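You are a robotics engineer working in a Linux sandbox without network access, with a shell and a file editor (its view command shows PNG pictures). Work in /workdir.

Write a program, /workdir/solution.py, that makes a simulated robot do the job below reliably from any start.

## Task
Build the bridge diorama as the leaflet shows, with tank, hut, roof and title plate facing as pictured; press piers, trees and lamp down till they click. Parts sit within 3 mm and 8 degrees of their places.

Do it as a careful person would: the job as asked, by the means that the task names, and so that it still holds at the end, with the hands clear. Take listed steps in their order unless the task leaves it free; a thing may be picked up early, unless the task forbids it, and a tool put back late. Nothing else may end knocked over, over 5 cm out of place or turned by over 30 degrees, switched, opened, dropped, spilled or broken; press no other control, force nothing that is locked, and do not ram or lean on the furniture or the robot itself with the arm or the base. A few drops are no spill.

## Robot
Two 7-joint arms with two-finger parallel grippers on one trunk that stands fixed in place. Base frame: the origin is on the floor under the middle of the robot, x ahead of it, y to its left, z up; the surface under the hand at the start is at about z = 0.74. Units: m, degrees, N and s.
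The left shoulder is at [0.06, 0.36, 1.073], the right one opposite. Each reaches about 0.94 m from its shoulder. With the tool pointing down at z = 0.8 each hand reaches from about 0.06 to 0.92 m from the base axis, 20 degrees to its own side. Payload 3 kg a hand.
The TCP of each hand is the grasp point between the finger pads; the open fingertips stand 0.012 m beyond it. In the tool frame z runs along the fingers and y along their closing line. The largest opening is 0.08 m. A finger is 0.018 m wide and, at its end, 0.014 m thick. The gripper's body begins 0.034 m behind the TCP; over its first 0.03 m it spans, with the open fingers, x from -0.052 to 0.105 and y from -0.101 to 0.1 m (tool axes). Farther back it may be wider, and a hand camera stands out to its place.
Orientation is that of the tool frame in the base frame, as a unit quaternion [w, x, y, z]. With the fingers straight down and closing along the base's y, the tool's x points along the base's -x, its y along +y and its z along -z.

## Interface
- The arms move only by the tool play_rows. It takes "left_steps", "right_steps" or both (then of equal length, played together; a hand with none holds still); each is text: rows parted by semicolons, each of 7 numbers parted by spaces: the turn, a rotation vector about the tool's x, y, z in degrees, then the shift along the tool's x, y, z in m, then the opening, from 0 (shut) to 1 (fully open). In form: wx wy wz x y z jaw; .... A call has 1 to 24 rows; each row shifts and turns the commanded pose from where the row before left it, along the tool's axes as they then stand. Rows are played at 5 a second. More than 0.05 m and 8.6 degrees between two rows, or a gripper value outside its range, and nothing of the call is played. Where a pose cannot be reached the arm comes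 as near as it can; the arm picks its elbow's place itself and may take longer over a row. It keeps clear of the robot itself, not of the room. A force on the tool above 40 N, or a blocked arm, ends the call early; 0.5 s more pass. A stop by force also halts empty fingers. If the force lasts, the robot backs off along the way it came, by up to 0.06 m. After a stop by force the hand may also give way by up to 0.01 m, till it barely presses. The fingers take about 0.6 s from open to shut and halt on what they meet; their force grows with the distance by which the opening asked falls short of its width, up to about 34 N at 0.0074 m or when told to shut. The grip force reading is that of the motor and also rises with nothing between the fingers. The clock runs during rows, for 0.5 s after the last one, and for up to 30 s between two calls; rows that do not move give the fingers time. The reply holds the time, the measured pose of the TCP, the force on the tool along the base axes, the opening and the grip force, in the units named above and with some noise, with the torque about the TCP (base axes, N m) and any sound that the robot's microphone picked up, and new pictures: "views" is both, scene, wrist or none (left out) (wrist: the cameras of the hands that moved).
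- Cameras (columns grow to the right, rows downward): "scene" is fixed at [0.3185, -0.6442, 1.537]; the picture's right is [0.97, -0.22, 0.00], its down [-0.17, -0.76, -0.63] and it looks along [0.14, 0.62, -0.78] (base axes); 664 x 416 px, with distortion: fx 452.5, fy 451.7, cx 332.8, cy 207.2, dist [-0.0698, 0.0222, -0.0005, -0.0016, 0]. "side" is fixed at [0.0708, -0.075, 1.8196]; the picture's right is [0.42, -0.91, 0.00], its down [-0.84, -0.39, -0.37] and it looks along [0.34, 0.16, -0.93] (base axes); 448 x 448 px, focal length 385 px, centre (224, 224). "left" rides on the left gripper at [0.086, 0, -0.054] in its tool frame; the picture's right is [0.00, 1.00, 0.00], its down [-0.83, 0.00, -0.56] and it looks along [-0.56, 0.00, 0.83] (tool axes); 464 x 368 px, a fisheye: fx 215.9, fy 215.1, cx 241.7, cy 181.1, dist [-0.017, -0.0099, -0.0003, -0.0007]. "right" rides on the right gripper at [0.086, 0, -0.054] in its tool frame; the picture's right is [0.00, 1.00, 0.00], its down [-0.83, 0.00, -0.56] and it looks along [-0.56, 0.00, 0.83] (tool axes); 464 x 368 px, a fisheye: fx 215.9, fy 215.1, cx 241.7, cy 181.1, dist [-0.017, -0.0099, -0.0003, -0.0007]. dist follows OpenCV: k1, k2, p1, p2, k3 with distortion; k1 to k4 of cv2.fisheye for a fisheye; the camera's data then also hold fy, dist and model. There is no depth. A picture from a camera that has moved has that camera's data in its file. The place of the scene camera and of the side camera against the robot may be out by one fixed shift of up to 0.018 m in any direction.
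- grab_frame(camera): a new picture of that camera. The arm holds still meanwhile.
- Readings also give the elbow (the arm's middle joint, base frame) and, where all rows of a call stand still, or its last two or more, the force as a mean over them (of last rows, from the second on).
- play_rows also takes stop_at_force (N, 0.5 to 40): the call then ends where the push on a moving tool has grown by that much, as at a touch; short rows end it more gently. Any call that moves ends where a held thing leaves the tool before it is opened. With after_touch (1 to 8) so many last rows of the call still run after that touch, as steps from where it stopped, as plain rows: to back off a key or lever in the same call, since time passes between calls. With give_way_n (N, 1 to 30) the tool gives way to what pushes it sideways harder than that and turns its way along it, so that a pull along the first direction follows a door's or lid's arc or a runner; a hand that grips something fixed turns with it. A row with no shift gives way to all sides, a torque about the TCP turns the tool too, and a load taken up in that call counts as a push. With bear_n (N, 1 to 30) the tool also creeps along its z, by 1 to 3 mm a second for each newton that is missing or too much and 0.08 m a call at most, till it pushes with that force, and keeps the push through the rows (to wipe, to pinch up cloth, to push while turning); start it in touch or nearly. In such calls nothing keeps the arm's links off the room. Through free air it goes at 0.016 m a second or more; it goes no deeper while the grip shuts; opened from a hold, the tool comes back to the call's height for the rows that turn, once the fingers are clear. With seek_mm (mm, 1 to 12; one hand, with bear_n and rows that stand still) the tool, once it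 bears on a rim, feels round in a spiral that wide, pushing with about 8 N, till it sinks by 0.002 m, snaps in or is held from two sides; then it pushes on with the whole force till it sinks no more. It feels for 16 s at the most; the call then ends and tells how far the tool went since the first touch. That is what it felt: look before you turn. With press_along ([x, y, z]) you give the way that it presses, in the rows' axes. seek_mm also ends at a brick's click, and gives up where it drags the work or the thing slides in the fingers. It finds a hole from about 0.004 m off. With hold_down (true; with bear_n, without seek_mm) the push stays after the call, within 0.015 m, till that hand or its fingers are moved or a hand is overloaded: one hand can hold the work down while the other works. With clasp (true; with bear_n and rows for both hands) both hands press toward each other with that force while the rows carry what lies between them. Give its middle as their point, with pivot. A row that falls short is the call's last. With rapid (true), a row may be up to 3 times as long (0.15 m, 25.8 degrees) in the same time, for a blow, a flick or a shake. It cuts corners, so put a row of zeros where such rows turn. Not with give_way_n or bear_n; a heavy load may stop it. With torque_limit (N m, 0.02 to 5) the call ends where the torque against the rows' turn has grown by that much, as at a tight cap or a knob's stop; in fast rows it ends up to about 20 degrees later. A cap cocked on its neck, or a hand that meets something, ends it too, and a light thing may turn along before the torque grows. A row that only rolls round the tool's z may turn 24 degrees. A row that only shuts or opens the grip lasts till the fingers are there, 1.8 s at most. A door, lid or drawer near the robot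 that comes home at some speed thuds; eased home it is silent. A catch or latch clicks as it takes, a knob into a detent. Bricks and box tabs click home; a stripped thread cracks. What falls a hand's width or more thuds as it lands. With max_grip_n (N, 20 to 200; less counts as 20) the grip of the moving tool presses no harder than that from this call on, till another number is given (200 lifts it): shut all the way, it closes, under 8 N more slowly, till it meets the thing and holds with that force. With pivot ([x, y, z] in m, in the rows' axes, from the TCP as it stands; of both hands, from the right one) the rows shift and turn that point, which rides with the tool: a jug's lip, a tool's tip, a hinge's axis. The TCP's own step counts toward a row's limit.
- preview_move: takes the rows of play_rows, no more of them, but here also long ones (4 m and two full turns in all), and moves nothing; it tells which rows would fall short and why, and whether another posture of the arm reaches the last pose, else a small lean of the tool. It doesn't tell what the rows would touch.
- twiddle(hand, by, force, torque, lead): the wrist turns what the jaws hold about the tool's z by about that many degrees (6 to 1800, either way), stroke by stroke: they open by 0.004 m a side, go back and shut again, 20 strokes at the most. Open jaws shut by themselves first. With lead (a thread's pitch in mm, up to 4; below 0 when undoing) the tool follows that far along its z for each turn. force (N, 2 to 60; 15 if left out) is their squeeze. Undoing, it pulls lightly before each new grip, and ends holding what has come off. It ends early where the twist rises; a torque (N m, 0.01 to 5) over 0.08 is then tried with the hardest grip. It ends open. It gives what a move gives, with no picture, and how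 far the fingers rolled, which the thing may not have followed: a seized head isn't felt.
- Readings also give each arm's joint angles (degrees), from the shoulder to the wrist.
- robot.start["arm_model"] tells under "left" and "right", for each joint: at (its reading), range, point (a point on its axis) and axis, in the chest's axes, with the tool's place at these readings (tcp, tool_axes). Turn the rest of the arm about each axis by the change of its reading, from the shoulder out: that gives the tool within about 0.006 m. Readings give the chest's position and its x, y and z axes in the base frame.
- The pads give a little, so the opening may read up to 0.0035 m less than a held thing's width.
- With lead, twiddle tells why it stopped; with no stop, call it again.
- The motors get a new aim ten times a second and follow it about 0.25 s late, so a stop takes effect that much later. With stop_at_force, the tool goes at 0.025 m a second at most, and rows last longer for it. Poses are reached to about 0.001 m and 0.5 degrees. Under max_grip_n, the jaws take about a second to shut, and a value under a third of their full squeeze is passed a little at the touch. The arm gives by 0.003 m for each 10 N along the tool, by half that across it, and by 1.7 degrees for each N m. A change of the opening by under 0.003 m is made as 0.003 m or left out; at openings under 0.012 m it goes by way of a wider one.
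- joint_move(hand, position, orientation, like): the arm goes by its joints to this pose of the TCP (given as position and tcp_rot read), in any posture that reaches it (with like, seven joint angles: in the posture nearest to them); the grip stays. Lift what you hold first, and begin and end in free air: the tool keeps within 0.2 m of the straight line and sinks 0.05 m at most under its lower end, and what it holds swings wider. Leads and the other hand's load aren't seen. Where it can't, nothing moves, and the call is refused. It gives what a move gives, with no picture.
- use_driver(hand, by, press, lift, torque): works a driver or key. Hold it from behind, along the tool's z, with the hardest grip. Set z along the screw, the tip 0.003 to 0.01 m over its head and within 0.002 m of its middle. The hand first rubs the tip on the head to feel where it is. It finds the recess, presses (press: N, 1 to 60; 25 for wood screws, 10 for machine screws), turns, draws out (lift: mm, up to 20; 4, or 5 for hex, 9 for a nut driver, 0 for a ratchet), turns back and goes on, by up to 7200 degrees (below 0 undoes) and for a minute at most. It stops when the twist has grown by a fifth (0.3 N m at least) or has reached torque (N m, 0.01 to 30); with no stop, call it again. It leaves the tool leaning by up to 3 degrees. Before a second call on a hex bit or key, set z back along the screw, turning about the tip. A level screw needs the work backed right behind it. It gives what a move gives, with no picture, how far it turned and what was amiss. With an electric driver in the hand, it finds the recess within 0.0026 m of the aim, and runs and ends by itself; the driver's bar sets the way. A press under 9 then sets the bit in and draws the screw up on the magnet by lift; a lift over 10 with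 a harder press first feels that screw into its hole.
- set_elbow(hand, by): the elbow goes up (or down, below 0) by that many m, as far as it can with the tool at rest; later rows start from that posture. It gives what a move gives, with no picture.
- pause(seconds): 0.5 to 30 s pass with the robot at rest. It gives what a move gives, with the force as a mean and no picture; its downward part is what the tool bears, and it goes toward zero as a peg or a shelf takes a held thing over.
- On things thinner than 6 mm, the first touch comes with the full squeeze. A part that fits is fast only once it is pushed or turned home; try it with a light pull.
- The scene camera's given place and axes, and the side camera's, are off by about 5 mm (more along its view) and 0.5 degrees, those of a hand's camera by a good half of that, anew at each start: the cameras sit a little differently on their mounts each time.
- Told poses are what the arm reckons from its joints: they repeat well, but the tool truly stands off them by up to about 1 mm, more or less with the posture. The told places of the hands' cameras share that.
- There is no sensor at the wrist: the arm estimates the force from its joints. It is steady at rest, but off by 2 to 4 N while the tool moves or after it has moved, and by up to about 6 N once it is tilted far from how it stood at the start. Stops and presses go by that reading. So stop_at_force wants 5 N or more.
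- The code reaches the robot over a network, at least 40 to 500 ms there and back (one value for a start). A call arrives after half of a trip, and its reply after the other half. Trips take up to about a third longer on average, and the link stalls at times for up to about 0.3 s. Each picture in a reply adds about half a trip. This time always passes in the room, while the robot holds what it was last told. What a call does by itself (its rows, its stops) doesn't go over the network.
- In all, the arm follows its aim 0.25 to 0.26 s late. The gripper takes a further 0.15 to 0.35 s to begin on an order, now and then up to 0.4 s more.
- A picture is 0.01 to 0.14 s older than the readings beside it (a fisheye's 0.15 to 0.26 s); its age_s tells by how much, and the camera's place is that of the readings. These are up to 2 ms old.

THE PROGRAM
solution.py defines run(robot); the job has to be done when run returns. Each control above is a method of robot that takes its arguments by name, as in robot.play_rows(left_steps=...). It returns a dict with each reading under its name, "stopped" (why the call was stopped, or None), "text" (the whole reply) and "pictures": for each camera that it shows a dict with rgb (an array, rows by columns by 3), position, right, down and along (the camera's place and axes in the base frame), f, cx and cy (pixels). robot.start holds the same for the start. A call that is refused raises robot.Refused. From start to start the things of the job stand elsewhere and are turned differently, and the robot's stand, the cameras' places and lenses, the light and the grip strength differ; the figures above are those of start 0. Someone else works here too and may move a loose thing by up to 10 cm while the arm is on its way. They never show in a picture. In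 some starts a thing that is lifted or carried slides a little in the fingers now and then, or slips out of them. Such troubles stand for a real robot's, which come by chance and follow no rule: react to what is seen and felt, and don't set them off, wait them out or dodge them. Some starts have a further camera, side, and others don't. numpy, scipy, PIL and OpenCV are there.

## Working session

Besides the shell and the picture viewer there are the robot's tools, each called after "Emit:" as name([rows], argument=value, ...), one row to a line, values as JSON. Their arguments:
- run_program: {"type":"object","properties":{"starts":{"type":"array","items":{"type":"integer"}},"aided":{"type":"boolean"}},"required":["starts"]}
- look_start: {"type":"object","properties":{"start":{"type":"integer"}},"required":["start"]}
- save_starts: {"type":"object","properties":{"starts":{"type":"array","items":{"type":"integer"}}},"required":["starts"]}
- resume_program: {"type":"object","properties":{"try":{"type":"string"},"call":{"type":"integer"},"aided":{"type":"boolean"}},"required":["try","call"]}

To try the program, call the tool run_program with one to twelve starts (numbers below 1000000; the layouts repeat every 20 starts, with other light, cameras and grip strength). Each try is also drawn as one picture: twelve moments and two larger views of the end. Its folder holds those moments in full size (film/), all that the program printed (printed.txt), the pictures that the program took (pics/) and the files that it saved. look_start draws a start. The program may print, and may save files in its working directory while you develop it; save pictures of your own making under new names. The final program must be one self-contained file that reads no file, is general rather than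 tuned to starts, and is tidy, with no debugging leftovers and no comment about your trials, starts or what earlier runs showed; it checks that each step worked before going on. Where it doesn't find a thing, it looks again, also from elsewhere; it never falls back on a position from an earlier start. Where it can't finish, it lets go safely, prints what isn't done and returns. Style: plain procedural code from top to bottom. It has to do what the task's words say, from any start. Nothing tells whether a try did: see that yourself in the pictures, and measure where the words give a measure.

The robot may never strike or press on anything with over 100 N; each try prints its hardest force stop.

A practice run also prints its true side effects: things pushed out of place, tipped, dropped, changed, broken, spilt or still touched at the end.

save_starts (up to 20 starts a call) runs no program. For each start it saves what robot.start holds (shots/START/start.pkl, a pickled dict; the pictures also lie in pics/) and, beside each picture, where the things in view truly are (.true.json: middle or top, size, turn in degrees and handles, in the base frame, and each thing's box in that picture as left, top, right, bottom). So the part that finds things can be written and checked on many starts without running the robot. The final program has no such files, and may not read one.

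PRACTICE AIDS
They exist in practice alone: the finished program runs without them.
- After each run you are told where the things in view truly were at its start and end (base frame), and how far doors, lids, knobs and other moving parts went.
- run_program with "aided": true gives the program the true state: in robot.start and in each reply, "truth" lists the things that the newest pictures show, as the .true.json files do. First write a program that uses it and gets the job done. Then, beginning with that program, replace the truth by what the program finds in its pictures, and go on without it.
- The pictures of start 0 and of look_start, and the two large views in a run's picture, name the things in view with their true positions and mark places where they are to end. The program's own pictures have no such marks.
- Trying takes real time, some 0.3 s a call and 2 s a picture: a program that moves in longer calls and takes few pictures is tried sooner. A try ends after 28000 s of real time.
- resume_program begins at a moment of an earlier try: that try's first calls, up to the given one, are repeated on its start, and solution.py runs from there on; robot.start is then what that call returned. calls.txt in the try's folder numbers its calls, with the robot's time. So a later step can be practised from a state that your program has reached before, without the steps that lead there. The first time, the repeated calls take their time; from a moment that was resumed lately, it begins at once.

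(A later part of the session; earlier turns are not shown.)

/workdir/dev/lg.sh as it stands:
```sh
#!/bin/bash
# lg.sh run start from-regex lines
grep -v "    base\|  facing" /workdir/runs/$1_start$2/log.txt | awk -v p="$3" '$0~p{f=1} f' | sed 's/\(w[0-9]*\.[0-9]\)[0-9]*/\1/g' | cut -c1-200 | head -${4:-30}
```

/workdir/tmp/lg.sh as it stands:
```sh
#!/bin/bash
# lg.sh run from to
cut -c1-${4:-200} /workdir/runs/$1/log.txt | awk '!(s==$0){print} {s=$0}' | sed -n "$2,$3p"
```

Emit:
run_program(starts=[52,53,54,55,56,57,58,59,60,61], aided=true)

```text
start 52: the program ran to its end; ended at 952 s after 537 calls; force stops 0; side effects: none; picture: runs/027_start52/film.png
truly, at the start (base frame, m): diorama base middle [0.502, 0.134, 0.765], turned 91.0 degrees; bridge truss middle [0.686, 0.384, 0.757], turned -105.0 degrees; bridge truss middle [0.586, 0.468, 0.757], turned -80.0 degrees; bridge deck middle [0.428, 0.441, 0.745], turned 98.0 degrees; guard hut middle [0.582, -0.23, 0.757], turned 126.0 degrees; hut roof middle [0.4, -0.325, 0.751], turned 103.0 degrees; title plate middle [0.39, -0.246, 0.749], turned -160.0 degrees; forest green model middle [0.788, -0.304, 0.757], turned -116.0 degrees; bridge pier middle [0.351, 0.162, 0.75], turned 16.0 degrees; model tree middle [0.656, -0.374, 0.753], turned -58.0 degrees; bridge pier middle [0.346, 0.276, 0.75], turned -25.0 degrees; model tree middle [0.538, -0.113, 0.753], turned -44.0 degrees; model street lamp middle [0.581, -0.354, 0.748], turned 119.0 degrees; diorama leaflet middle [0.798, 0.034, 0.873], turned -104.0 degrees
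truly, at the end (base frame, m): diorama base middle [0.502, 0.134, 0.765], turned 91.0 degrees; bridge truss middle [0.466, 0.133, 0.791], turned -88.0 degrees; bridge truss middle [0.538, 0.135, 0.791], turned 92.0 degrees; bridge deck middle [0.502, 0.134, 0.78], turned 91.0 degrees; guard hut middle [0.442, 0.253, 0.799], turned 91.0 degrees; hut roof middle [0.442, 0.253, 0.82], turned 91.0 degrees; title plate middle [0.574, 0.136, 0.763], turned 92.0 degrees; forest green model middle [0.502, 0.141, 0.798], turned 92.0 degrees; bridge pier middle [0.503, 0.094, 0.767], turned 91.0 degrees; model tree middle [0.447, 0.01, 0.822], turned 8.0 degrees; bridge pier middle [0.501, 0.174, 0.767], turned 92.0 degrees; model tree middle [0.561, 0.027, 0.822], turned 15.0 degrees; model street lamp middle [0.545, 0.237, 0.816], turned 60.0 degrees
truly, parts that move: green gift box lid flap turns from 90 (shut) to 0 (open) degrees: 0 at the start, 0 to 0 on the way, 0 at the end; green gift box lid turns from 90 (shut) to 0 (open) degrees: 0 at the start, 0 to 0 on the way, 0 at the end; green gift box right lid wing turns from 90 (shut) to 0 (open) degrees: 0 at the start, 0 to 0 on the way, 0 at the end; green gift box left lid wing turns from 90 (shut) to 0 (open) degrees: 0 at the start, 0 to 0 on the way, 0 at the end
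The diorama is built.

start 53: the program ran to its end; ended at 1050 s after 547 calls; force stops 0; side effects: none; picture: runs/027_start53/film.png
truly, at the start (base frame, m): diorama base middle [0.448, 0.222, 0.765], turned -107.0 degrees; bridge truss middle [0.48, 0.522, 0.757], turned -93.0 degrees; bridge truss middle [0.526, 0.503, 0.757], turned -104.0 degrees; bridge deck middle [0.407, 0.523, 0.745], turned -94.0 degrees; guard hut middle [0.238, 0.186, 0.757], turned -180.0 degrees; hut roof middle [0.36, -0.072, 0.751], turned -41.0 degrees; title plate middle [0.393, -0.168, 0.749], turned 167.0 degrees; forest green model middle [0.446, -0.313, 0.757], turned 145.0 degrees; bridge pier middle [0.257, 0.348, 0.75], turned -43.0 degrees; model tree middle [0.242, -0.117, 0.753], turned -116.0 degrees; bridge pier middle [0.305, 0.465, 0.75], turned -23.0 degrees; model tree middle [0.657, -0.12, 0.753], turned -159.0 degrees; model street lamp middle [0.488, -0.048, 0.748], turned -100.0 degrees; blue retail carton middle [0.806, -0.203, 0.815], turned -92.0 degrees; diorama leaflet middle [0.72, 0.247, 0.873], turned -89.0 degrees; blue retail carton middle [0.806, -0.2, 0.765], turned -88.0 degrees
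truly, at the end (base frame, m): diorama base middle [0.447, 0.222, 0.765], turned -107.0 degrees; bridge truss middle [0.412, 0.232, 0.791], turned 73.0 degrees; bridge truss middle [0.482, 0.212, 0.791], turned 73.0 degrees; bridge deck middle [0.447, 0.222, 0.78], turned -107.0 degrees; guard hut middle [0.468, 0.09, 0.799], turned -107.0 degrees; hut roof middle [0.468, 0.09, 0.82], turned 73.0 degrees; title plate middle [0.378, 0.243, 0.763], turned -107.0 degrees; forest green model middle [0.445, 0.215, 0.798], turned -107.0 degrees; bridge pier middle [0.459, 0.26, 0.767], turned 73.0 degrees; model tree middle [0.425, 0.342, 0.822], turned -137.0 degrees; bridge pier middle [0.436, 0.184, 0.767], turned -107.0 degrees; model tree middle [0.538, 0.322, 0.822], turned 116.0 degrees; model street lamp middle [0.374, 0.138, 0.816], turned 11.0 degrees
truly, parts that move: green gift box lid flap turns from 90 (shut) to 0 (open) degrees: 0 at the start, 0 to 0 on the way, 0 at the end; green gift box lid turns from 90 (shut) to 0 (open) degrees: 0 at the start, 0 to 0 on the way, 0 at the end; green gift box right lid wing turns from 90 (shut) to 0 (open) degrees: 0 at the start, 0 to 0 on the way, 0 at the end
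Setback: the deck does not sit right.
The diorama is built.

start 54: the program ran to its end; ended at 1093 s after 540 calls; force stops 0; side effects: none; picture: runs/027_start54/film.png
truly, at the start (base frame, m): diorama base middle [0.486, 0.006, 0.765], turned -89.0 degrees; bridge truss middle [0.53, 0.339, 0.757], turned -101.0 degrees; bridge truss middle [0.606, 0.328, 0.757], turned -80.0 degrees; bridge deck middle [0.445, 0.322, 0.745], turned -77.0 degrees; guard hut middle [0.321, 0.023, 0.757], turned -179.0 degrees; hut roof middle [0.484, -0.233, 0.751], turned 125.0 degrees; title plate middle [0.329, -0.196, 0.749], turned 120.0 degrees; forest green model middle [0.363, -0.468, 0.757], turned -22.0 degrees; bridge pier middle [0.343, 0.421, 0.75], turned 144.0 degrees; model tree middle [0.633, -0.425, 0.753], turned -91.0 degrees; bridge pier middle [0.323, 0.207, 0.75], turned -80.0 degrees; model tree middle [0.32, -0.299, 0.753], turned 4.0 degrees; model street lamp middle [0.489, -0.319, 0.748], turned 121.0 degrees; blue retail carton middle [0.856, -0.403, 0.815], turned -92.0 degrees; blue retail carton middle [0.856, -0.4, 0.765], turned -88.0 degrees
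truly, at the end (base frame, m): diorama base middle [0.486, 0.005, 0.765], turned -89.0 degrees; bridge truss middle [0.45, 0.004, 0.791], turned 91.0 degrees; bridge truss middle [0.522, 0.006, 0.791], turned 91.0 degrees; bridge deck middle [0.487, 0.005, 0.78], turned -89.0 degrees; guard hut middle [0.546, -0.113, 0.799], turned -89.0 degrees; hut roof middle [0.546, -0.113, 0.82], turned 91.0 degrees; title plate middle [0.415, 0.004, 0.763], turned -88.0 degrees; forest green model middle [0.487, -0.002, 0.798], turned -89.0 degrees; bridge pier middle [0.487, -0.035, 0.767], turned -88.0 degrees; model tree middle [0.541, 0.129, 0.822], turned 151.0 degrees; bridge pier middle [0.485, 0.045, 0.767], turned -89.0 degrees; model tree middle [0.428, 0.112, 0.822], turned 78.0 degrees; model street lamp middle [0.443, -0.098, 0.816], turned 63.0 degrees
truly, parts that move: green gift box lid flap turns from 90 (shut) to 0 (open) degrees: 0 at the start, 0 to 0 on the way, 0 at the end
Setback: the pier has slipped out of the fingers.
The diorama is built.

start 55: the program ran to its end; ended at 1092 s after 667 calls; force stops 0; side effects: none; picture: runs/027_start55/film.png
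truly, at the start (base frame, m): diorama base middle [0.466, 0.08, 0.765], turned -97.0 degrees; bridge truss middle [0.644, 0.365, 0.757], turned -82.0 degrees; bridge truss middle [0.731, 0.393, 0.757], turned -96.0 degrees; bridge deck middle [0.553, 0.374, 0.745], turned -71.0 degrees; guard hut middle [0.834, -0.387, 0.757], turned 179.0 degrees; hut roof middle [0.634, -0.037, 0.751], turned -170.0 degrees; title plate middle [0.524, -0.133, 0.749], turned 13.0 degrees; forest green model middle [0.486, -0.281, 0.757], turned -113.0 degrees; bridge pier middle [0.433, 0.379, 0.75], turned 83.0 degrees; model tree middle [0.664, -0.254, 0.753], turned 54.0 degrees; bridge pier middle [0.661, 0.229, 0.75], turned 94.0 degrees; model tree middle [0.625, -0.122, 0.753], turned 91.0 degrees; model street lamp middle [0.756, -0.372, 0.748], turned -86.0 degrees; diorama leaflet middle [0.868, 0.022, 0.873], turned -101.0 degrees
truly, at the end (base frame, m): diorama base middle [0.466, 0.08, 0.765], turned -97.0 degrees; bridge truss middle [0.502, 0.075, 0.791], turned -97.0 degrees; bridge truss middle [0.431, 0.084, 0.791], turned -97.0 degrees; bridge deck middle [0.467, 0.079, 0.78], turned -97.0 degrees; guard hut middle [0.507, -0.047, 0.799], turned -98.0 degrees; hut roof middle [0.507, -0.047, 0.82], turned -98.0 degrees; title plate middle [0.395, 0.089, 0.763], turned -97.0 degrees; forest green model middle [0.466, 0.073, 0.798], turned -97.0 degrees; bridge pier middle [0.461, 0.04, 0.767], turned 83.0 degrees; model tree middle [0.539, 0.193, 0.822], turned 53.0 degrees; bridge pier middle [0.471, 0.12, 0.767], turned -97.0 degrees; model tree middle [0.424, 0.194, 0.822], turned 53.0 degrees; model street lamp middle [0.407, -0.015, 0.816], turned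 68.0 degrees
truly, parts that move: green gift box lid flap turns from 90 (shut) to 0 (open) degrees: 0 at the start, 0 to 0 on the way, 0 at the end
The diorama is built.

start 56: the program ran to its end; ended at 952 s after 600 calls; force stops 0; side effects: none; picture: runs/027_start56/film.png
truly, at the start (base frame, m): diorama base middle [0.411, 0.1, 0.765], turned -90.0 degrees; bridge truss middle [0.583, 0.314, 0.757], turned -84.0 degrees; bridge truss middle [0.508, 0.445, 0.757], turned -110.0 degrees; bridge deck middle [0.384, 0.406, 0.745], turned 100.0 degrees; guard hut middle [0.573, -0.407, 0.757], turned -47.0 degrees; hut roof middle [0.504, -0.261, 0.751], turned -114.0 degrees; title plate middle [0.235, -0.261, 0.749], turned 114.0 degrees; forest green model middle [0.252, 0.05, 0.757], turned 81.0 degrees; bridge pier middle [0.258, 0.267, 0.75], turned 64.0 degrees; model tree middle [0.552, 0.051, 0.753], turned -128.0 degrees; bridge pier middle [0.277, 0.397, 0.75], turned -130.0 degrees; model tree middle [0.395, -0.312, 0.753], turned 146.0 degrees; model street lamp middle [0.47, -0.191, 0.748], turned -31.0 degrees; blue retail carton middle [0.806, -0.303, 0.815], turned -92.0 degrees; diorama leaflet middle [0.724, 0.098, 0.873], turned -90.0 degrees; blue retail carton middle [0.806, -0.3, 0.765], turned -88.0 degrees
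truly, at the end (base frame, m): diorama base middle [0.41, 0.1, 0.765], turned -90.0 degrees; bridge truss middle [0.446, 0.099, 0.791], turned 90.0 degrees; bridge truss middle [0.374, 0.1, 0.791], turned 90.0 degrees; bridge deck middle [0.41, 0.1, 0.78], turned 90.0 degrees; guard hut middle [0.466, -0.02, 0.799], turned -91.0 degrees; hut roof middle [0.466, -0.02, 0.82], turned -91.0 degrees; title plate middle [0.337, 0.1, 0.763], turned -90.0 degrees; forest green model middle [0.409, 0.092, 0.798], turned -90.0 degrees; bridge pier middle [0.41, 0.14, 0.767], turned 90.0 degrees; model tree middle [0.354, 0.208, 0.822], turned -135.0 degrees; bridge pier middle [0.41, 0.06, 0.767], turned -90.0 degrees; model tree middle [0.468, 0.222, 0.822], turned -1.0 degrees; model street lamp middle [0.363, -0.002, 0.816], turned 30.0 degrees
truly, parts that move: green gift box lid flap turns from 90 (shut) to 0 (open) degrees: 0 at the start, 0 to 0 on the way, 0 at the end
Setback: the fingers did not close on the pier.
Setback: the truss does not sit right.
Setback: the hut has slipped out of the fingers.
The diorama is built.

start 57: the program ran to its end; ended at 1207 s after 562 calls; force stops 0; side effects: none; picture: runs/027_start57/film.png
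truly, at the start (base frame, m): diorama base middle [0.446, 0.19, 0.765], turned -85.0 degrees; bridge truss middle [0.546, 0.532, 0.757], turned -96.0 degrees; bridge truss middle [0.613, 0.451, 0.757], turned -89.0 degrees; bridge deck middle [0.471, 0.51, 0.745], turned 76.0 degrees; guard hut middle [0.396, -0.071, 0.757], turned -101.0 degrees; hut roof middle [0.29, -0.033, 0.751], turned -28.0 degrees; title plate middle [0.476, -0.276, 0.749], turned -109.0 degrees; forest green model middle [0.673, -0.213, 0.757], turned 2.0 degrees; bridge pier middle [0.357, 0.482, 0.75], turned -31.0 degrees; model tree middle [0.627, 0.034, 0.753], turned -79.0 degrees; bridge pier middle [0.286, 0.273, 0.75], turned -19.0 degrees; model tree middle [0.503, -0.118, 0.753], turned 140.0 degrees; model street lamp middle [0.291, 0.128, 0.748], turned -158.0 degrees
truly, at the end (base frame, m): diorama base middle [0.446, 0.191, 0.765], turned -84.0 degrees; bridge truss middle [0.41, 0.187, 0.791], turned 95.0 degrees; bridge truss middle [0.482, 0.194, 0.791], turned 95.0 degrees; bridge deck middle [0.446, 0.19, 0.78], turned -85.0 degrees; guard hut middle [0.514, 0.076, 0.799], turned -84.0 degrees; hut roof middle [0.514, 0.076, 0.82], turned 96.0 degrees; title plate middle [0.374, 0.184, 0.763], turned -84.0 degrees; forest green model middle [0.447, 0.184, 0.798], turned -85.0 degrees; bridge pier middle [0.45, 0.151, 0.767], turned -84.0 degrees; model tree middle [0.38, 0.293, 0.822], turned 18.0 degrees; bridge pier middle [0.442, 0.23, 0.767], turned -84.0 degrees; model tree middle [0.492, 0.318, 0.822], turned 65.0 degrees; model street lamp middle [0.41, 0.085, 0.816], turned 3.0 degrees
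truly, parts that move: green gift box lid flap turns from 90 (shut) to 0 (open) degrees: 0 at the start, 0 to 0 on the way, 0 at the end; green gift box lid turns from 90 (shut) to 0 (open) degrees: 0 at the start, 0 to 0 on the way, 0 at the end; green gift box left lid wing turns from 90 (shut) to 0 (open) degrees: 0 at the start, 0 to 0 on the way, 0 at the end; green gift box right lid wing turns from 90 (shut) to 0 (open) degrees: 0 at the start, 0 to 0 on the way, 0 at the end
Setback: the fingers met something beside the pier.
The diorama is built.

start 58: the program ran to its end; ended at 856 s after 479 calls; force stops 0; side effects: none; picture: runs/027_start58/film.png
truly, at the start (base frame, m): diorama base middle [0.563, 0.103, 0.765], turned -86.0 degrees; bridge truss middle [0.584, 0.382, 0.757], turned -97.0 degrees; bridge truss middle [0.629, 0.409, 0.757], turned -91.0 degrees; bridge deck middle [0.401, 0.461, 0.745], turned -154.0 degrees; guard hut middle [0.474, -0.134, 0.757], turned -11.0 degrees; hut roof middle [0.406, 0.022, 0.751], turned -70.0 degrees; title plate middle [0.324, -0.312, 0.749], turned 92.0 degrees; forest green model middle [0.431, -0.235, 0.757], turned 180.0 degrees; bridge pier middle [0.38, 0.308, 0.75], turned -114.0 degrees; model tree middle [0.393, -0.146, 0.753], turned -95.0 degrees; bridge pier middle [0.37, 0.144, 0.75], turned -46.0 degrees; model tree middle [0.525, -0.335, 0.753], turned -95.0 degrees; model street lamp middle [0.606, -0.175, 0.748], turned -67.0 degrees; diorama leaflet middle [0.795, 0.143, 0.873], turned -91.0 degrees; yellow flock jar middle [0.886, 0.42, 0.776], turned -74.0 degrees; brown flock jar middle [0.898, 0.495, 0.776], turned -88.0 degrees
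truly, at the end (base frame, m): diorama base middle [0.563, 0.103, 0.765], turned -86.0 degrees; bridge truss middle [0.599, 0.104, 0.791], turned 94.0 degrees; bridge truss middle [0.527, 0.1, 0.791], turned 94.0 degrees; bridge deck middle [0.563, 0.103, 0.78], turned -86.0 degrees; guard hut middle [0.628, -0.013, 0.799], turned -86.0 degrees; hut roof middle [0.628, -0.014, 0.82], turned 94.0 degrees; title plate middle [0.491, 0.097, 0.763], turned -86.0 degrees; forest green model middle [0.564, 0.096, 0.798], turned -86.0 degrees; bridge pier middle [0.565, 0.063, 0.767], turned 94.0 degrees; model tree middle [0.5, 0.207, 0.822], turned 124.0 degrees; bridge pier middle [0.56, 0.142, 0.767], turned -86.0 degrees; model tree middle [0.613, 0.228, 0.822], turned 94.0 degrees; model street lamp middle [0.524, -0.002, 0.816], turned 94.0 degrees
truly, parts that move: green gift box lid flap turns from 90 (shut) to 0 (open) degrees: 0 at the start, 0 to 0 on the way, 0 at the end
The diorama is built.

start 59: the program ran to its end; ended at 974 s after 525 calls; force stops 0; side effects: none; picture: runs/027_start59/film.png
truly, at the start (base frame, m): diorama base middle [0.645, 0.088, 0.765], turned -91.0 degrees; bridge truss middle [0.69, 0.395, 0.757], turned -94.0 degrees; bridge truss middle [0.743, 0.412, 0.757], turned -100.0 degrees; bridge deck middle [0.556, 0.341, 0.745], turned 165.0 degrees; guard hut middle [0.505, 0.048, 0.757], turned 22.0 degrees; hut roof middle [0.863, -0.35, 0.751], turned 178.0 degrees; title plate middle [0.447, 0.129, 0.749], turned 53.0 degrees; forest green model middle [0.507, -0.368, 0.757], turned -146.0 degrees; bridge pier middle [0.553, 0.511, 0.75], turned -145.0 degrees; model tree middle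 [0.447, -0.086, 0.753], turned -116.0 degrees; bridge pier middle [0.462, 0.224, 0.75], turned -136.0 degrees; model tree middle [0.683, -0.151, 0.753], turned -132.0 degrees; model street lamp middle [0.649, -0.393, 0.748], turned 29.0 degrees; diorama leaflet middle [0.89, 0.051, 0.873], turned -98.0 degrees
truly, at the end (base frame, m): diorama base middle [0.645, 0.087, 0.765], turned -91.0 degrees; bridge truss middle [0.681, 0.087, 0.791], turned 89.0 degrees; bridge truss middle [0.609, 0.088, 0.791], turned -90.0 degrees; bridge deck middle [0.645, 0.087, 0.78], turned 89.0 degrees; guard hut middle [0.701, -0.034, 0.799], turned -91.0 degrees; hut roof middle [0.701, -0.034, 0.82], turned -90.0 degrees; title plate middle [0.573, 0.088, 0.763], turned -91.0 degrees; forest green model middle [0.646, 0.08, 0.798], turned -90.0 degrees; bridge pier middle [0.644, 0.047, 0.767], turned 90.0 degrees; model tree middle [0.59, 0.196, 0.822], turned 149.0 degrees; bridge pier middle [0.645, 0.127, 0.767], turned 89.0 degrees; model tree middle [0.704, 0.209, 0.822], turned 107.0 degrees; model street lamp middle [0.598, -0.014, 0.816], turned 117.0 degrees
truly, parts that move: green gift box lid flap turns from 90 (shut) to 0 (open) degrees: 0 at the start, 0 to 0 on the way, 0 at the end; green gift box lid turns from 90 (shut) to 0 (open) degrees: 0 at the start, 0 to 0 on the way, 0 at the end; green gift box right lid wing turns from 90 (shut) to 0 (open) degrees: 0 at the start, 0 to 0 on the way, 0 at the end
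The diorama is built.

start 60: the program ran to its end; ended at 955 s after 517 calls; force stops 0; side effects: none; picture: runs/027_start60/film.png
truly, at the start (base frame, m): diorama base middle [0.466, 0.149, 0.765], turned -93.0 degrees; bridge truss middle [0.638, 0.405, 0.757], turned -76.0 degrees; bridge truss middle [0.524, 0.446, 0.757], turned -92.0 degrees; bridge deck middle [0.441, 0.447, 0.745], turned -94.0 degrees; guard hut middle [0.282, 0.052, 0.757], turned -152.0 degrees; hut roof middle [0.645, -0.266, 0.751], turned -112.0 degrees; title plate middle [0.355, -0.346, 0.749], turned -151.0 degrees; forest green model middle [0.354, -0.264, 0.757], turned 169.0 degrees; bridge pier middle [0.346, 0.399, 0.75], turned -168.0 degrees; model tree middle [0.596, -0.17, 0.753], turned 140.0 degrees; bridge pier middle [0.31, 0.524, 0.75], turned 150.0 degrees; model tree middle [0.406, -0.165, 0.753], turned -90.0 degrees; model street lamp middle [0.342, -0.098, 0.748], turned 74.0 degrees; diorama leaflet middle [0.762, 0.089, 0.873], turned -90.0 degrees; blue retail carton middle [0.856, -0.253, 0.815], turned -92.0 degrees; blue retail carton middle [0.856, -0.25, 0.765], turned -88.0 degrees
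truly, at the end (base frame, m): diorama base middle [0.466, 0.149, 0.765], turned -93.0 degrees; bridge truss middle [0.502, 0.148, 0.791], turned 87.0 degrees; bridge truss middle [0.43, 0.151, 0.791], turned 87.0 degrees; bridge deck middle [0.466, 0.149, 0.78], turned -93.0 degrees; guard hut middle [0.518, 0.027, 0.799], turned -93.0 degrees; hut roof middle [0.517, 0.027, 0.82], turned -93.0 degrees; title plate middle [0.394, 0.152, 0.763], turned -93.0 degrees; forest green model middle [0.466, 0.143, 0.798], turned -92.0 degrees; bridge pier middle [0.468, 0.189, 0.767], turned -93.0 degrees; model tree middle [0.53, 0.269, 0.822], turned 75.0 degrees; bridge pier middle [0.464, 0.109, 0.767], turned -93.0 degrees; model tree middle [0.415, 0.26, 0.822], turned -153.0 degrees; model street lamp middle [0.415, 0.05, 0.816], turned 43.0 degrees
truly, parts that move: green gift box lid flap turns from 90 (shut) to 0 (open) degrees: 0 at the start, 0 to 0 on the way, 0 at the end; green gift box lid turns from 90 (shut) to 0 (open) degrees: 0 at the start, 0 to 0 on the way, 0 at the end; green gift box left lid wing turns from 90 (shut) to 0 (open) degrees: 0 at the start, 0 to 0 on the way, 0 at the end; green gift box right lid wing turns from 90 (shut) to 0 (open) degrees: 0 at the start, 0 to 0 on the way, 0 at the end
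The diorama is built.

start 61: the program ran to its end; ended at 939 s after 602 calls; force stops 0; side effects: none; picture: runs/027_start61/film.png
truly, at the start (base frame, m): diorama base middle [0.578, 0.083, 0.765], turned 8.0 degrees; bridge truss middle [0.672, 0.353, 0.757], turned -71.0 degrees; bridge truss middle [0.793, 0.326, 0.757], turned -76.0 degrees; bridge deck middle [0.596, 0.31, 0.745], turned -93.0 degrees; guard hut middle [0.535, -0.438, 0.757], turned 139.0 degrees; hut roof middle [0.488, -0.189, 0.751], turned -168.0 degrees; title plate middle [0.518, -0.354, 0.749], turned 80.0 degrees; forest green model middle [0.856, -0.367, 0.757], turned -130.0 degrees; bridge pier middle [0.49, 0.4, 0.75], turned 165.0 degrees; model tree middle [0.571, -0.106, 0.753], turned -166.0 degrees; bridge pier middle [0.503, 0.253, 0.75], turned -84.0 degrees; model tree middle [0.738, -0.247, 0.753], turned 111.0 degrees; model street lamp middle [0.442, -0.362, 0.748], turned 139.0 degrees
truly, at the end (base frame, m): diorama base middle [0.578, 0.083, 0.765], turned 8.0 degrees; bridge truss middle [0.672, 0.353, 0.757], turned -71.0 degrees; bridge truss middle [0.793, 0.326, 0.757], turned -76.0 degrees; bridge deck middle [0.578, 0.083, 0.78], turned -172.0 degrees; guard hut middle [0.535, -0.438, 0.757], turned 139.0 degrees; hut roof middle [0.488, -0.189, 0.751], turned -168.0 degrees; title plate middle [0.518, -0.354, 0.749], turned 80.0 degrees; forest green model middle [0.841, -0.286, 0.757], turned -172.0 degrees; bridge pier middle [0.617, 0.089, 0.767], turned -172.0 degrees; model tree middle [0.571, -0.106, 0.753], turned -166.0 degrees; bridge pier middle [0.538, 0.078, 0.767], turned 8.0 degrees; model tree middle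 [0.738, -0.247, 0.753], turned 111.0 degrees; model street lamp middle [0.442, -0.362, 0.748], turned 139.0 degrees
Setback: the pier has slipped out of the fingers.
Setback: the pier has slipped out of the fingers.
Setback: the tank has slipped out of the fingers.
Setback: a tank is not to be seen.
Setback: a tank is not to be seen.
Setback: a tank is not to be seen.
Setback: a tank is not to be seen.
Setback: a tank is not to be seen.
Setback: a tank is not to be seen.
Setback: a tank is not to be seen.
Setback: a tank is not to be seen.
Setback: a tank is not to be seen.
Not done: tank, truss, truss, plate, hut, roof, lamp, tree, tree
```

```bash
cd /workdir && dev/lg.sh 027 61 "PLAN tank" 30; echo; dev/lg.sh 027 61 "survey" 14
```

```text
[234 390s p44] PLAN tank cpu 0.3: insert r 0.3 w50 tilt15 at [ 856.  -366.4] gcost 0.3 > r 1.0 w50 tilt15 at [584.5  84.7]
[240 404s p45]   spot tank True cpu 1.2 est-true [ 0.1  0.6 -0.9] yaw -0.6 tilt 0.0/0
[243 410s p45]     shut right gap 49.5
[244 412s p45]   pick True gap 49.5
[246 414s p45]    joint_move stopped: stopped (right hand): the held thing left the tool; the commanded pose is now the measured one heard: thud
Setback: the tank has slipped out of the fingers.
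[248 418s p45]   examined tank False cpu 0 at [ 838.7 -278.9] est-true [-17.3  88.1 241.1] yaw 22.1 tilt 2.8/0
[263 438s p49]   examined tank False cpu 9 at [577.6  83.7] est-true [ -2.3   7.1 241.1] yaw 64.1 tilt 2.8/0
[289 478s p57]   examined tank False cpu 0 at [ 841. -279.] est-true [ -2.3   7.1 241.1] yaw 64.1 tilt 2.8/0
[289 478s p57]   examined tank False cpu 0 at [595. 630.] est-true [ -2.3   7.1 241.1] yaw 64.1 tilt 2.8/0
[289 478s p57]   examined tank False cpu 0 at [385. 630.] est-true [ -2.3   7.1 241.1] yaw 64.1 tilt 2.8/0
[289 478s p57]   examined tank False cpu 0 at [676. 630.] est-true [ -2.3   7.1 241.1] yaw 64.1 tilt 2.8/0
Setback: a tank is not to be seen.
[289 478s p57]   examined tank False cpu 0 at [ 838.7 -278.9] est-true [ -2.3   7.1 241.1] yaw 64.1 tilt 2.8/0
[301 492s p61]   examined tank False cpu 9 at [577.6  83.7] est-true [ -2.3   7.1 241.1] yaw 64.1 tilt 2.8/0
[328 535s p69]   examined tank False cpu 0 at [ 841. -279.] est-true [ -2.3   7.1 241.1] yaw 64.1 tilt 2.8/0
[328 535s p69]   examined tank False cpu 0 at [577. 630.] est-true [ -2.3   7.1 241.1] yaw 64.1 tilt 2.8/0
[328 535s p69]   examined tank False cpu 0 at [385. 630.] est-true [ -2.3   7.1 241.1] yaw 64.1 tilt 2.8/0
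[328 535s p69]   examined tank False cpu 0 at [706. 630.] est-true [ -2.3   7.1 241.1] yaw 64.1 tilt 2.8/0
Setback: a tank is not to be seen.
[328 535s p69]   examined tank False cpu 0 at [ 838.7 -278.9] est-true [ -2.3   7.1 241.1] yaw 64.1 tilt 2.8/0
[340 550s p73]   examined tank False cpu 9 at [577.6  83.7] est-true [ -2.3   7.1 241.1] yaw 64.1 tilt 2.8/0
[367 594s p81]   examined tank False cpu 0 at [ 841. -279.] est-true [ -2.3   7.1 241.1] yaw 64.1 tilt 2.8/0
[367 594s p81]   examined tank False cpu 0 at [616. 630.] est-true [ -2.3   7.1 241.1] yaw 64.1 tilt 2.8/0
[367 594s p81]   examined tank False cpu 0 at [385. 630.] est-true [ -2.3   7.1 241.1] yaw 64.1 tilt 2.8/0
[367 594s p81]   examined tank False cpu 0 at [727. 630.] est-true [ -2.3   7.1 241.1] yaw 64.1 tilt 2.8/0
Setback: a tank is not to be seen.
[367 594s p81]   examined tank False cpu 0 at [ 838.7 -278.9] est-true [ -2.3   7.1 241.1] yaw 64.1 tilt 2.8/0
[379 609s p85]   examined tank False cpu 9 at [577.6  83.7] est-true [ -2.3   7.1 241.1] yaw 64.1 tilt 2.8/0
[406 650s p93]   examined tank False cpu 0 at [ 841. -279.] est-true [ -2.3   7.1 241.1] yaw 64.1 tilt 2.8/0

[71 96s p20] survey cpu 62 ['base', 'leaflet', 'deck', 'tank', 'roof', 'truss', 'truss', 'plate', 'tree', 'tree', 'pier', 'pier', 'hut', 'lamp'] {'left': array([1.3, 1.9, 0.2]), 'right': array([ 1.7, 
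[71 96s p20] PLAN pier cpu 4.6: lay l 0.0 w20.0 tilt0 at [504.4 240.6] gcost 0.6 > l 0.0 w20.0 tilt0 at [564. 475.]
[76 132s p21]   spot pier True cpu 1.4 est-true [0.  0.1 0. ]  tilt 90.0/90
[79 138s p21]     shut left gap 20.0
[80 140s p21]   pick True gap 20.0
[84 145s p22]   load gap 20.0 slid [ 0.4 -0.2 -0.3] est-true [ 0.2 -0.5 -0.3]  tilt 90.0/90
[89 153s p22] PLAN pier cpu 2.7: lay l 0.1 w15 tilt30 at [564. 475.] gcost 0.0 > l 0.8 w15 tilt60 at [472. 250.]
[94 161s p23]   spot pier True cpu 1.9 est-true [-0.1  0.2  0. ]  tilt 90.0/90
[97 168s p23]     shut left gap 15.0
[98 169s p23]   pick True gap 15.0
[104 178s p24]   load gap 15.0 slid [ 0.2  0.2 -0.3] est-true [0.1 0.3 0.2] yaw -0.4 tilt 0.2/1
[109 186s p24] PLAN pier cpu 0.9: insert l 0.0 w20 tilt0 at [472. 250.] gcost 0.0 > l 0.8 w20 tilt0 at [537.8  78.1]
[114 193s p25]   spot pier True cpu 1.4 est-true [-0.6  0.1  0. ] yaw 0.1 tilt 0.0/0
[117 199s p25]     shut left gap 19.4
```

```bash
cd /workdir && dev/lg.sh 027 53 "PLAN deck" 26; echo; dev/lg.sh 027 56 "survey" 16; echo;  dev/lg.sh 027 56 "PLAN truss" 40; echo; dev/lg.sh 027 57 "survey" 20
```

```text
[173 337s p32] PLAN deck cpu 0.6: insert l 0.3 w56 tilt0 at [407.8 523.2] gcost 0.0 > l 0.1 w56 tilt0 at [448.2 221.8]
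[178 345s p33]   spot deck True cpu 1.1 est-true [ 1.9 -0.3  0.3] yaw -0.6 tilt 0.0/0
[181 352s p33]     shut left gap 55.4
[182 354s p33]   pick True gap 55.4
[185 358s p34]   load gap 55.4 slid [0.8 0.1 0.6] est-true [-16.1 -57.1  -0.2] yaw 0.0 tilt 0.1/0
[188 363s p35]   load gap 55.4 slid [0.6 0.1 0.4] est-true [-15.9 -57.4   0.4] yaw 0.1 tilt 0.1/0
[190 368s p35]     TAP deck height -3.3 F [-2.8  1.4  4.4] TRUE off base-axes [-58.5  -0.1   5.7] tap-axes [-58.5 0.6] yaw 1.0 tilt 8
[200 382s p38]   SITS deck False est-true [-15.7 -59.   -9.8] yaw -0.4 tilt 7.0/10 TRUE on base [-58.5  -0.1] foot 27.0 mid 44.0 yaw 1.0 tilt 10
[200 382s p38]   SEATED deck False TRUE on base [-58.5  -0.1] foot 27.0 mid 44.0 yaw 1.0 tilt 10
Setback: the deck does not sit right.
[212 401s p42]   examined deck True cpu 10 at [448.3 219. ] est-true [ 1.2 -0.7 -0.7] yaw -0.4 tilt 9.6/10
[212 401s p42] PLAN deck cpu 0.8: insert r 1.5 w56 tilt25 at [465.5 278.1] gcost 0.3 > r 0.3 w56 tilt15 at [447.4 221.7]
[217 421s p43]   spot deck True cpu 0.7 est-true [ 0.9  1.9 -0.7] yaw -0.5 tilt 9.6/10
[220 428s p43]     shut right gap 55.4
[221 430s p43]   pick True gap 55.4
[224 432s p44]   load gap 55.4 slid [0.6 0.2 1. ] est-true [ 0.8  1.8 -0.9] yaw 0.2 tilt 0.6/1
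[227 438s p45]   load gap 55.4 slid [0.2 0.1 1.3] est-true [ 0.6  1.7 -0.4] yaw 0.3 tilt 0.8/0
[229 443s p45]     TAP deck height 0.2 F [-0.9 -1.7  2.7] TRUE off base-axes [ 0.3 -1.   0.7] tap-axes [-0.3 1.0] yaw 0.0 tilt 0
[233 447s p46]   SEATED deck True TRUE on base [ 0.3 -1. ] foot 34.0 mid 40.0 yaw 0.0 tilt 0
[233 447s p46] PLAN tank cpu 0.4: insert r 0.1 w50 tilt0 at [ 447.2 -312.8] gcost 0.0 > r 1.1 w50 tilt0 at [445.1 216. ]
[237 454s p47]   spot tank True cpu 1.3 est-true [ 0.6  0.8 -0.9] yaw 0.2 tilt 0.0/0
[240 462s p47]     shut right gap 49.6
[241 464s p47]   pick True gap 49.6
[244 468s p48]   load gap 49.6 slid [-0.   0.2 -0.1] est-true [-0.3  0.2  0.1] yaw 0.2 tilt 0.2/0
[247 473s p49]   load gap 49.6 slid [ 0.   0.3 -0.1] est-true [0.3 0.4 0.3] yaw 0.2 tilt 0.2/0
[249 479s p49]     TAP tank height 0.1 F [-0.8 -0.2  0.7] TRUE off base-axes [-0.   0.1 -0.1] tap-axes [0.0 -0.1] yaw 0.0 tilt 0

[69 89s p20] survey cpu 61 ['base', 'leaflet', 'deck', 'tank', 'roof', 'truss', 'truss', 'plate', 'tree', 'tree', 'pier', 'pier', 'hut', 'lamp'] {'left': array([-0.8,  1.4,  2.9]), 'right': array([ 1.
[69 89s p20] PLAN pier cpu 4.3: lay r 0.5 w26.0 tilt0 at [263.4 279.1] gcost 1.0 > r 0.7 w26.0 tilt0 at [ 335.7 -148.5]
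[74 129s p21]   spot pier True cpu 1.4 est-true [-0.5  0.4 -0. ]  tilt 90.0/90
[77 134s p21]     shut right gap 26.4
[78 136s p21]   pick True gap 26.4
[82 141s p22]   load gap 26.4 slid [-0.2  0.1  0.6] est-true [-0.6  0.2  0.9]  tilt 89.9/90
[87 148s p22] PLAN pier cpu 2.9: lay r 0.3 w15 tilt30 at [ 335.7 -148.5] gcost 0.0 > r 1.2 w15 tilt60 at [ 347. -155.]
[91 155s p23]   spot pier True cpu 1.9 est-true [ 0.1 -0.1 -0. ]  tilt 90.0/90
[94 161s p23]     shut right gap 14.9
[95 163s p23]   pick True gap 14.9
[101 171s p24]   load gap 14.9 slid [ 0.1  0.  -1.2] est-true [ 0.1 -0.3 -0.9] yaw -0.1 tilt 0.2/0
[106 178s p24] PLAN pier cpu 1.0: insert l 0.3 w20 tilt0 at [ 347. -155.] gcost 0.0 > l 0.8 w20 tilt0 at [411.  139.9]
[112 189s p25]   spot pier True cpu 1.3 est-true [0.7 1.  0. ] yaw -0.1 tilt 0.0/0
[115 195s p25]     shut left gap 0.0
Setback: the fingers did not close on the pier.
[130 211s p29]   examined pier True cpu 12 at [ 347.7 -154. ] est-true [-0.   0.1 -0. ] yaw 0.4 tilt 0.0/0

[254 411s p48] PLAN truss cpu 1.2: insert l 0.2 w5 tilt15 at [583.  313.5] gcost 0.3 > l 0.5 w5 tilt15 at [445.3  99.3]
[261 427s p49]   spot truss True cpu 1.2 est-true [-0.1 -0.  -0.1] yaw 0.4 tilt 0.0/0
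[264 433s p49]     shut left gap 4.3
[265 434s p49]   pick True gap 4.3
[269 439s p50]   load gap 4.3 slid [-0.7 -0.1  1.1] est-true [ 0.6 -0.2  0.6] yaw 0.5 tilt 0.8/2
[272 444s p51]   load gap 4.3 slid [-0.7  0.   0.5] est-true [ 0.4  0.7 -0. ] yaw 0.4 tilt 0.3/1
[274 448s p51]     TAP truss height 0.5 F [-1.3  1.4 -0.1] TRUE off base-axes [1.  0.  0.2] tap-axes [1.0 0.0] yaw -1.0 tilt 2
[278 451s p52]   SEATED truss True TRUE on base [ 0. 35.] foot 34.0 mid 51.0 yaw -180.0 tilt 0
[278 451s p52] PLAN truss cpu 0.7: insert l 0.1 w5 tilt15 at [508.2 443.7] gcost 0.3 > l 0.5 w5 tilt15 at [373.7 100.3]
[282 457s p53]   spot truss True cpu 0.9 est-true [-0.1 -0.2 -0.1] yaw -0.3 tilt 0.0/0
[285 462s p53]     shut left gap 4.3
[286 463s p53]   pick True gap 4.3
[290 468s p54]   load gap 4.3 slid [-0.3 -0.2 -2.3] est-true [ 0.3  1.6 -0.7] yaw -0.3 tilt 0.2/3
[293 472s p55]   load gap 4.3 slid [-0.1 -0.3 -4.2] est-true [ 0.2  1.6 -2.7] yaw -0.3 tilt 0.3/3
[295 476s p55]     TAP truss height 1.1 F [-1.4  1.5 -0.3] TRUE off base-axes [2.  0.  3.2] tap-axes [2.0 -0.0] yaw 0.0 tilt 4
[305 486s p58]   SITS truss False est-true [ 0.7  0.5 -0.2] yaw 0.3 tilt 3.9/4 TRUE on base [  2. -36.] foot 33.0 mid 54.0 yaw -180.0 tilt 4
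[305 486s p58]   SEATED truss False TRUE on base [  2. -36.] foot 33.0 mid 54.0 yaw -180.0 tilt 4
Setback: the truss does not sit right.
[317 500s p62]   examined truss True cpu 8 at [374.7  98.5] est-true [0.5 0.2 0.6] yaw 0.2 tilt 3.8/4
[317 500s p62] PLAN truss cpu 1.4: insert l 0.2 w5 tilt11 at [374.7  97.2] gcost 0.3 > l 0.5 w5 tilt15 at [373.6 100.1]
[321 513s p63]   spot truss True cpu 0.6 est-true [0.4 0.6 0.6] yaw 0.0 tilt 3.8/4
[324 518s p63]     shut left gap 4.3
[325 519s p63]   pick True gap 4.3
[328 521s p64]   load gap 4.3 slid [0.  0.  0.8] est-true [-0.3 -0.   1.5] yaw -0.4 tilt 0.4/0
[331 525s p65]   load gap 4.3 slid [0.  0.  0.7] est-true [0.4 0.2 0.9] yaw -0.4 tilt 0.4/1
[333 529s p65]     TAP truss height 1.5 F [-2.5  1.9 -1. ] TRUE off base-axes [0.  0.  0.2] tap-axes [-0.0 0.0] yaw 0.0 tilt 1
[337 533s p66]   SEATED truss True TRUE on base [  0. -36.] foot 34.0 mid 51.0 yaw -180.0 tilt 0
[337 533s p66] PLAN plate cpu 0.5: insert l 0.5 w76 tilt30 at [ 234.9 -261.4] gcost 1.2 > l 4.4 w76 tilt30 at [337.8 100.3]
[341 539s p67]   spot plate True cpu 0.5 est-true [1.2 0.3 0.3] yaw -0.5 tilt 0.0/0
[344 544s p67]     shut left gap 75.3
[345 546s p67]   pick True gap 75.3
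[350 552s p68]   load gap 75.3 slid [-0.   0.1 -0.1] est-true [-0.6  0.1 -0.4] yaw -0.5 tilt 0.3/0
[353 556s p69]   load gap 75.3 slid [0.  0.2 0.2] est-true [-0.   0.1  0.8] yaw 0.2 tilt 0.1/0
[355 560s p69]     TAP plate height 0.7 F [-1.4  2.4 -0.2] TRUE off base-axes [-0.  -1.   0.9] tap-axes [-1.0 -0.0] yaw 0.0 tilt 0
[359 564s p70]   SEATED plate True TRUE on base [ -0. -73.] foot 14.0 mid 23.0 yaw 0.0 tilt 0
[359 564s p70] PLAN hut cpu 0.6: insert r 0.0 w36 tilt0 at [ 572.5 -407.2] gcost 0.0 > r 0.2 w36 tilt0 at [466.  -20.1]
[365 575s p71]   spot hut True cpu 2.1 est-true [-0.6  0.   0. ] yaw 90.4 tilt 0.0/0
[369 582s p72]   pick False gap 47.4
[369 582s p72] PLAN hut cpu 0.6: insert r 0.0 w36 tilt0 at [ 572.3 -406.9] gcost 0.0 > r 0.2 w36 tilt0 at [466.  -20.1]
[373 586s p73]   spot hut True cpu 1.4 est-true [-0.4  0.2  0. ] yaw 0.3 tilt 0.0/0

[69 127s p20] survey cpu 66 ['base', 'leaflet', 'deck', 'tank', 'roof', 'truss', 'truss', 'plate', 'tree', 'tree', 'pier', 'pier', 'hut', 'lamp'] {'left': array([ 2.3, -1.4,  4.4]), 'right': array([-2
[69 127s p20] PLAN pier cpu 4.2: lay r 1.9 w26.0 tilt22 at [299.1 268.5] gcost 0.9 > r 0.1 w26.0 tilt22 at [ 305.5 -158.7]
[75 170s p21]   spot pier True cpu 1.6 est-true [1.3 0.  0. ]  tilt 90.0/90
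Setback: the fingers met something beside the pier.
[91 201s p25]   examined pier True cpu 14 at [287.3 273. ] est-true [ 0.5 -0.1 -0. ]  tilt 90.0/90
[91 201s p25] PLAN pier cpu 7.0: lay r 0.4 w20.0 tilt0 at [318.6 214.1] gcost 0.6 > r 0.2 w20.0 tilt0 at [509. -35.]
[98 234s p26]   spot pier True cpu 0.4 est-true [ 0.6 -0.2 -0. ]  tilt 90.0/90
[101 241s p26]     shut right gap 20.0
[102 243s p26]   pick True gap 20.0
[106 250s p27]   load gap 20.0 slid [-0.   0.2  0.2] est-true [-0.4 -0.7 -0.1]  tilt 89.7/90
[111 261s p27] PLAN pier cpu 3.0: lay r 0.2 w15 tilt30 at [509. -35.] gcost 0.0 > r 1.4 w15 tilt60 at [ 372. -200.]
[116 272s p28]   spot pier True cpu 2.0 est-true [ 0.  -0.8 -0. ]  tilt 90.0/90
[119 280s p28]     shut right gap 14.8
[120 282s p28]   pick True gap 14.8
[124 290s p29]   load gap 14.8 slid [ 0.2  0.3 -1.1] est-true [ 0.7  0.5 -0.9] yaw -0.2 tilt 0.1/1
[129 300s p29] PLAN pier cpu 0.8: insert l 0.4 w20 tilt0 at [ 372. -200.] gcost 0.0 > l 0.8 w20 tilt0 at [442.6 229.9]
[135 313s p30]   spot pier True cpu 1.1 est-true [-0.7 -0.6 -0. ] yaw -0.2 tilt 0.0/0
[138 320s p31]   pick False gap 32.0
[138 320s p31] PLAN pier cpu 0.7: insert l 0.4 w20 tilt0 at [ 371.4 -200.4] gcost 0.0 > l 0.8 w20 tilt0 at [442.6 229.9]
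[142 327s p32]   spot pier True cpu 1.1 est-true [-0.8 -0.4 -0. ] yaw -0.3 tilt 0.0/0
```

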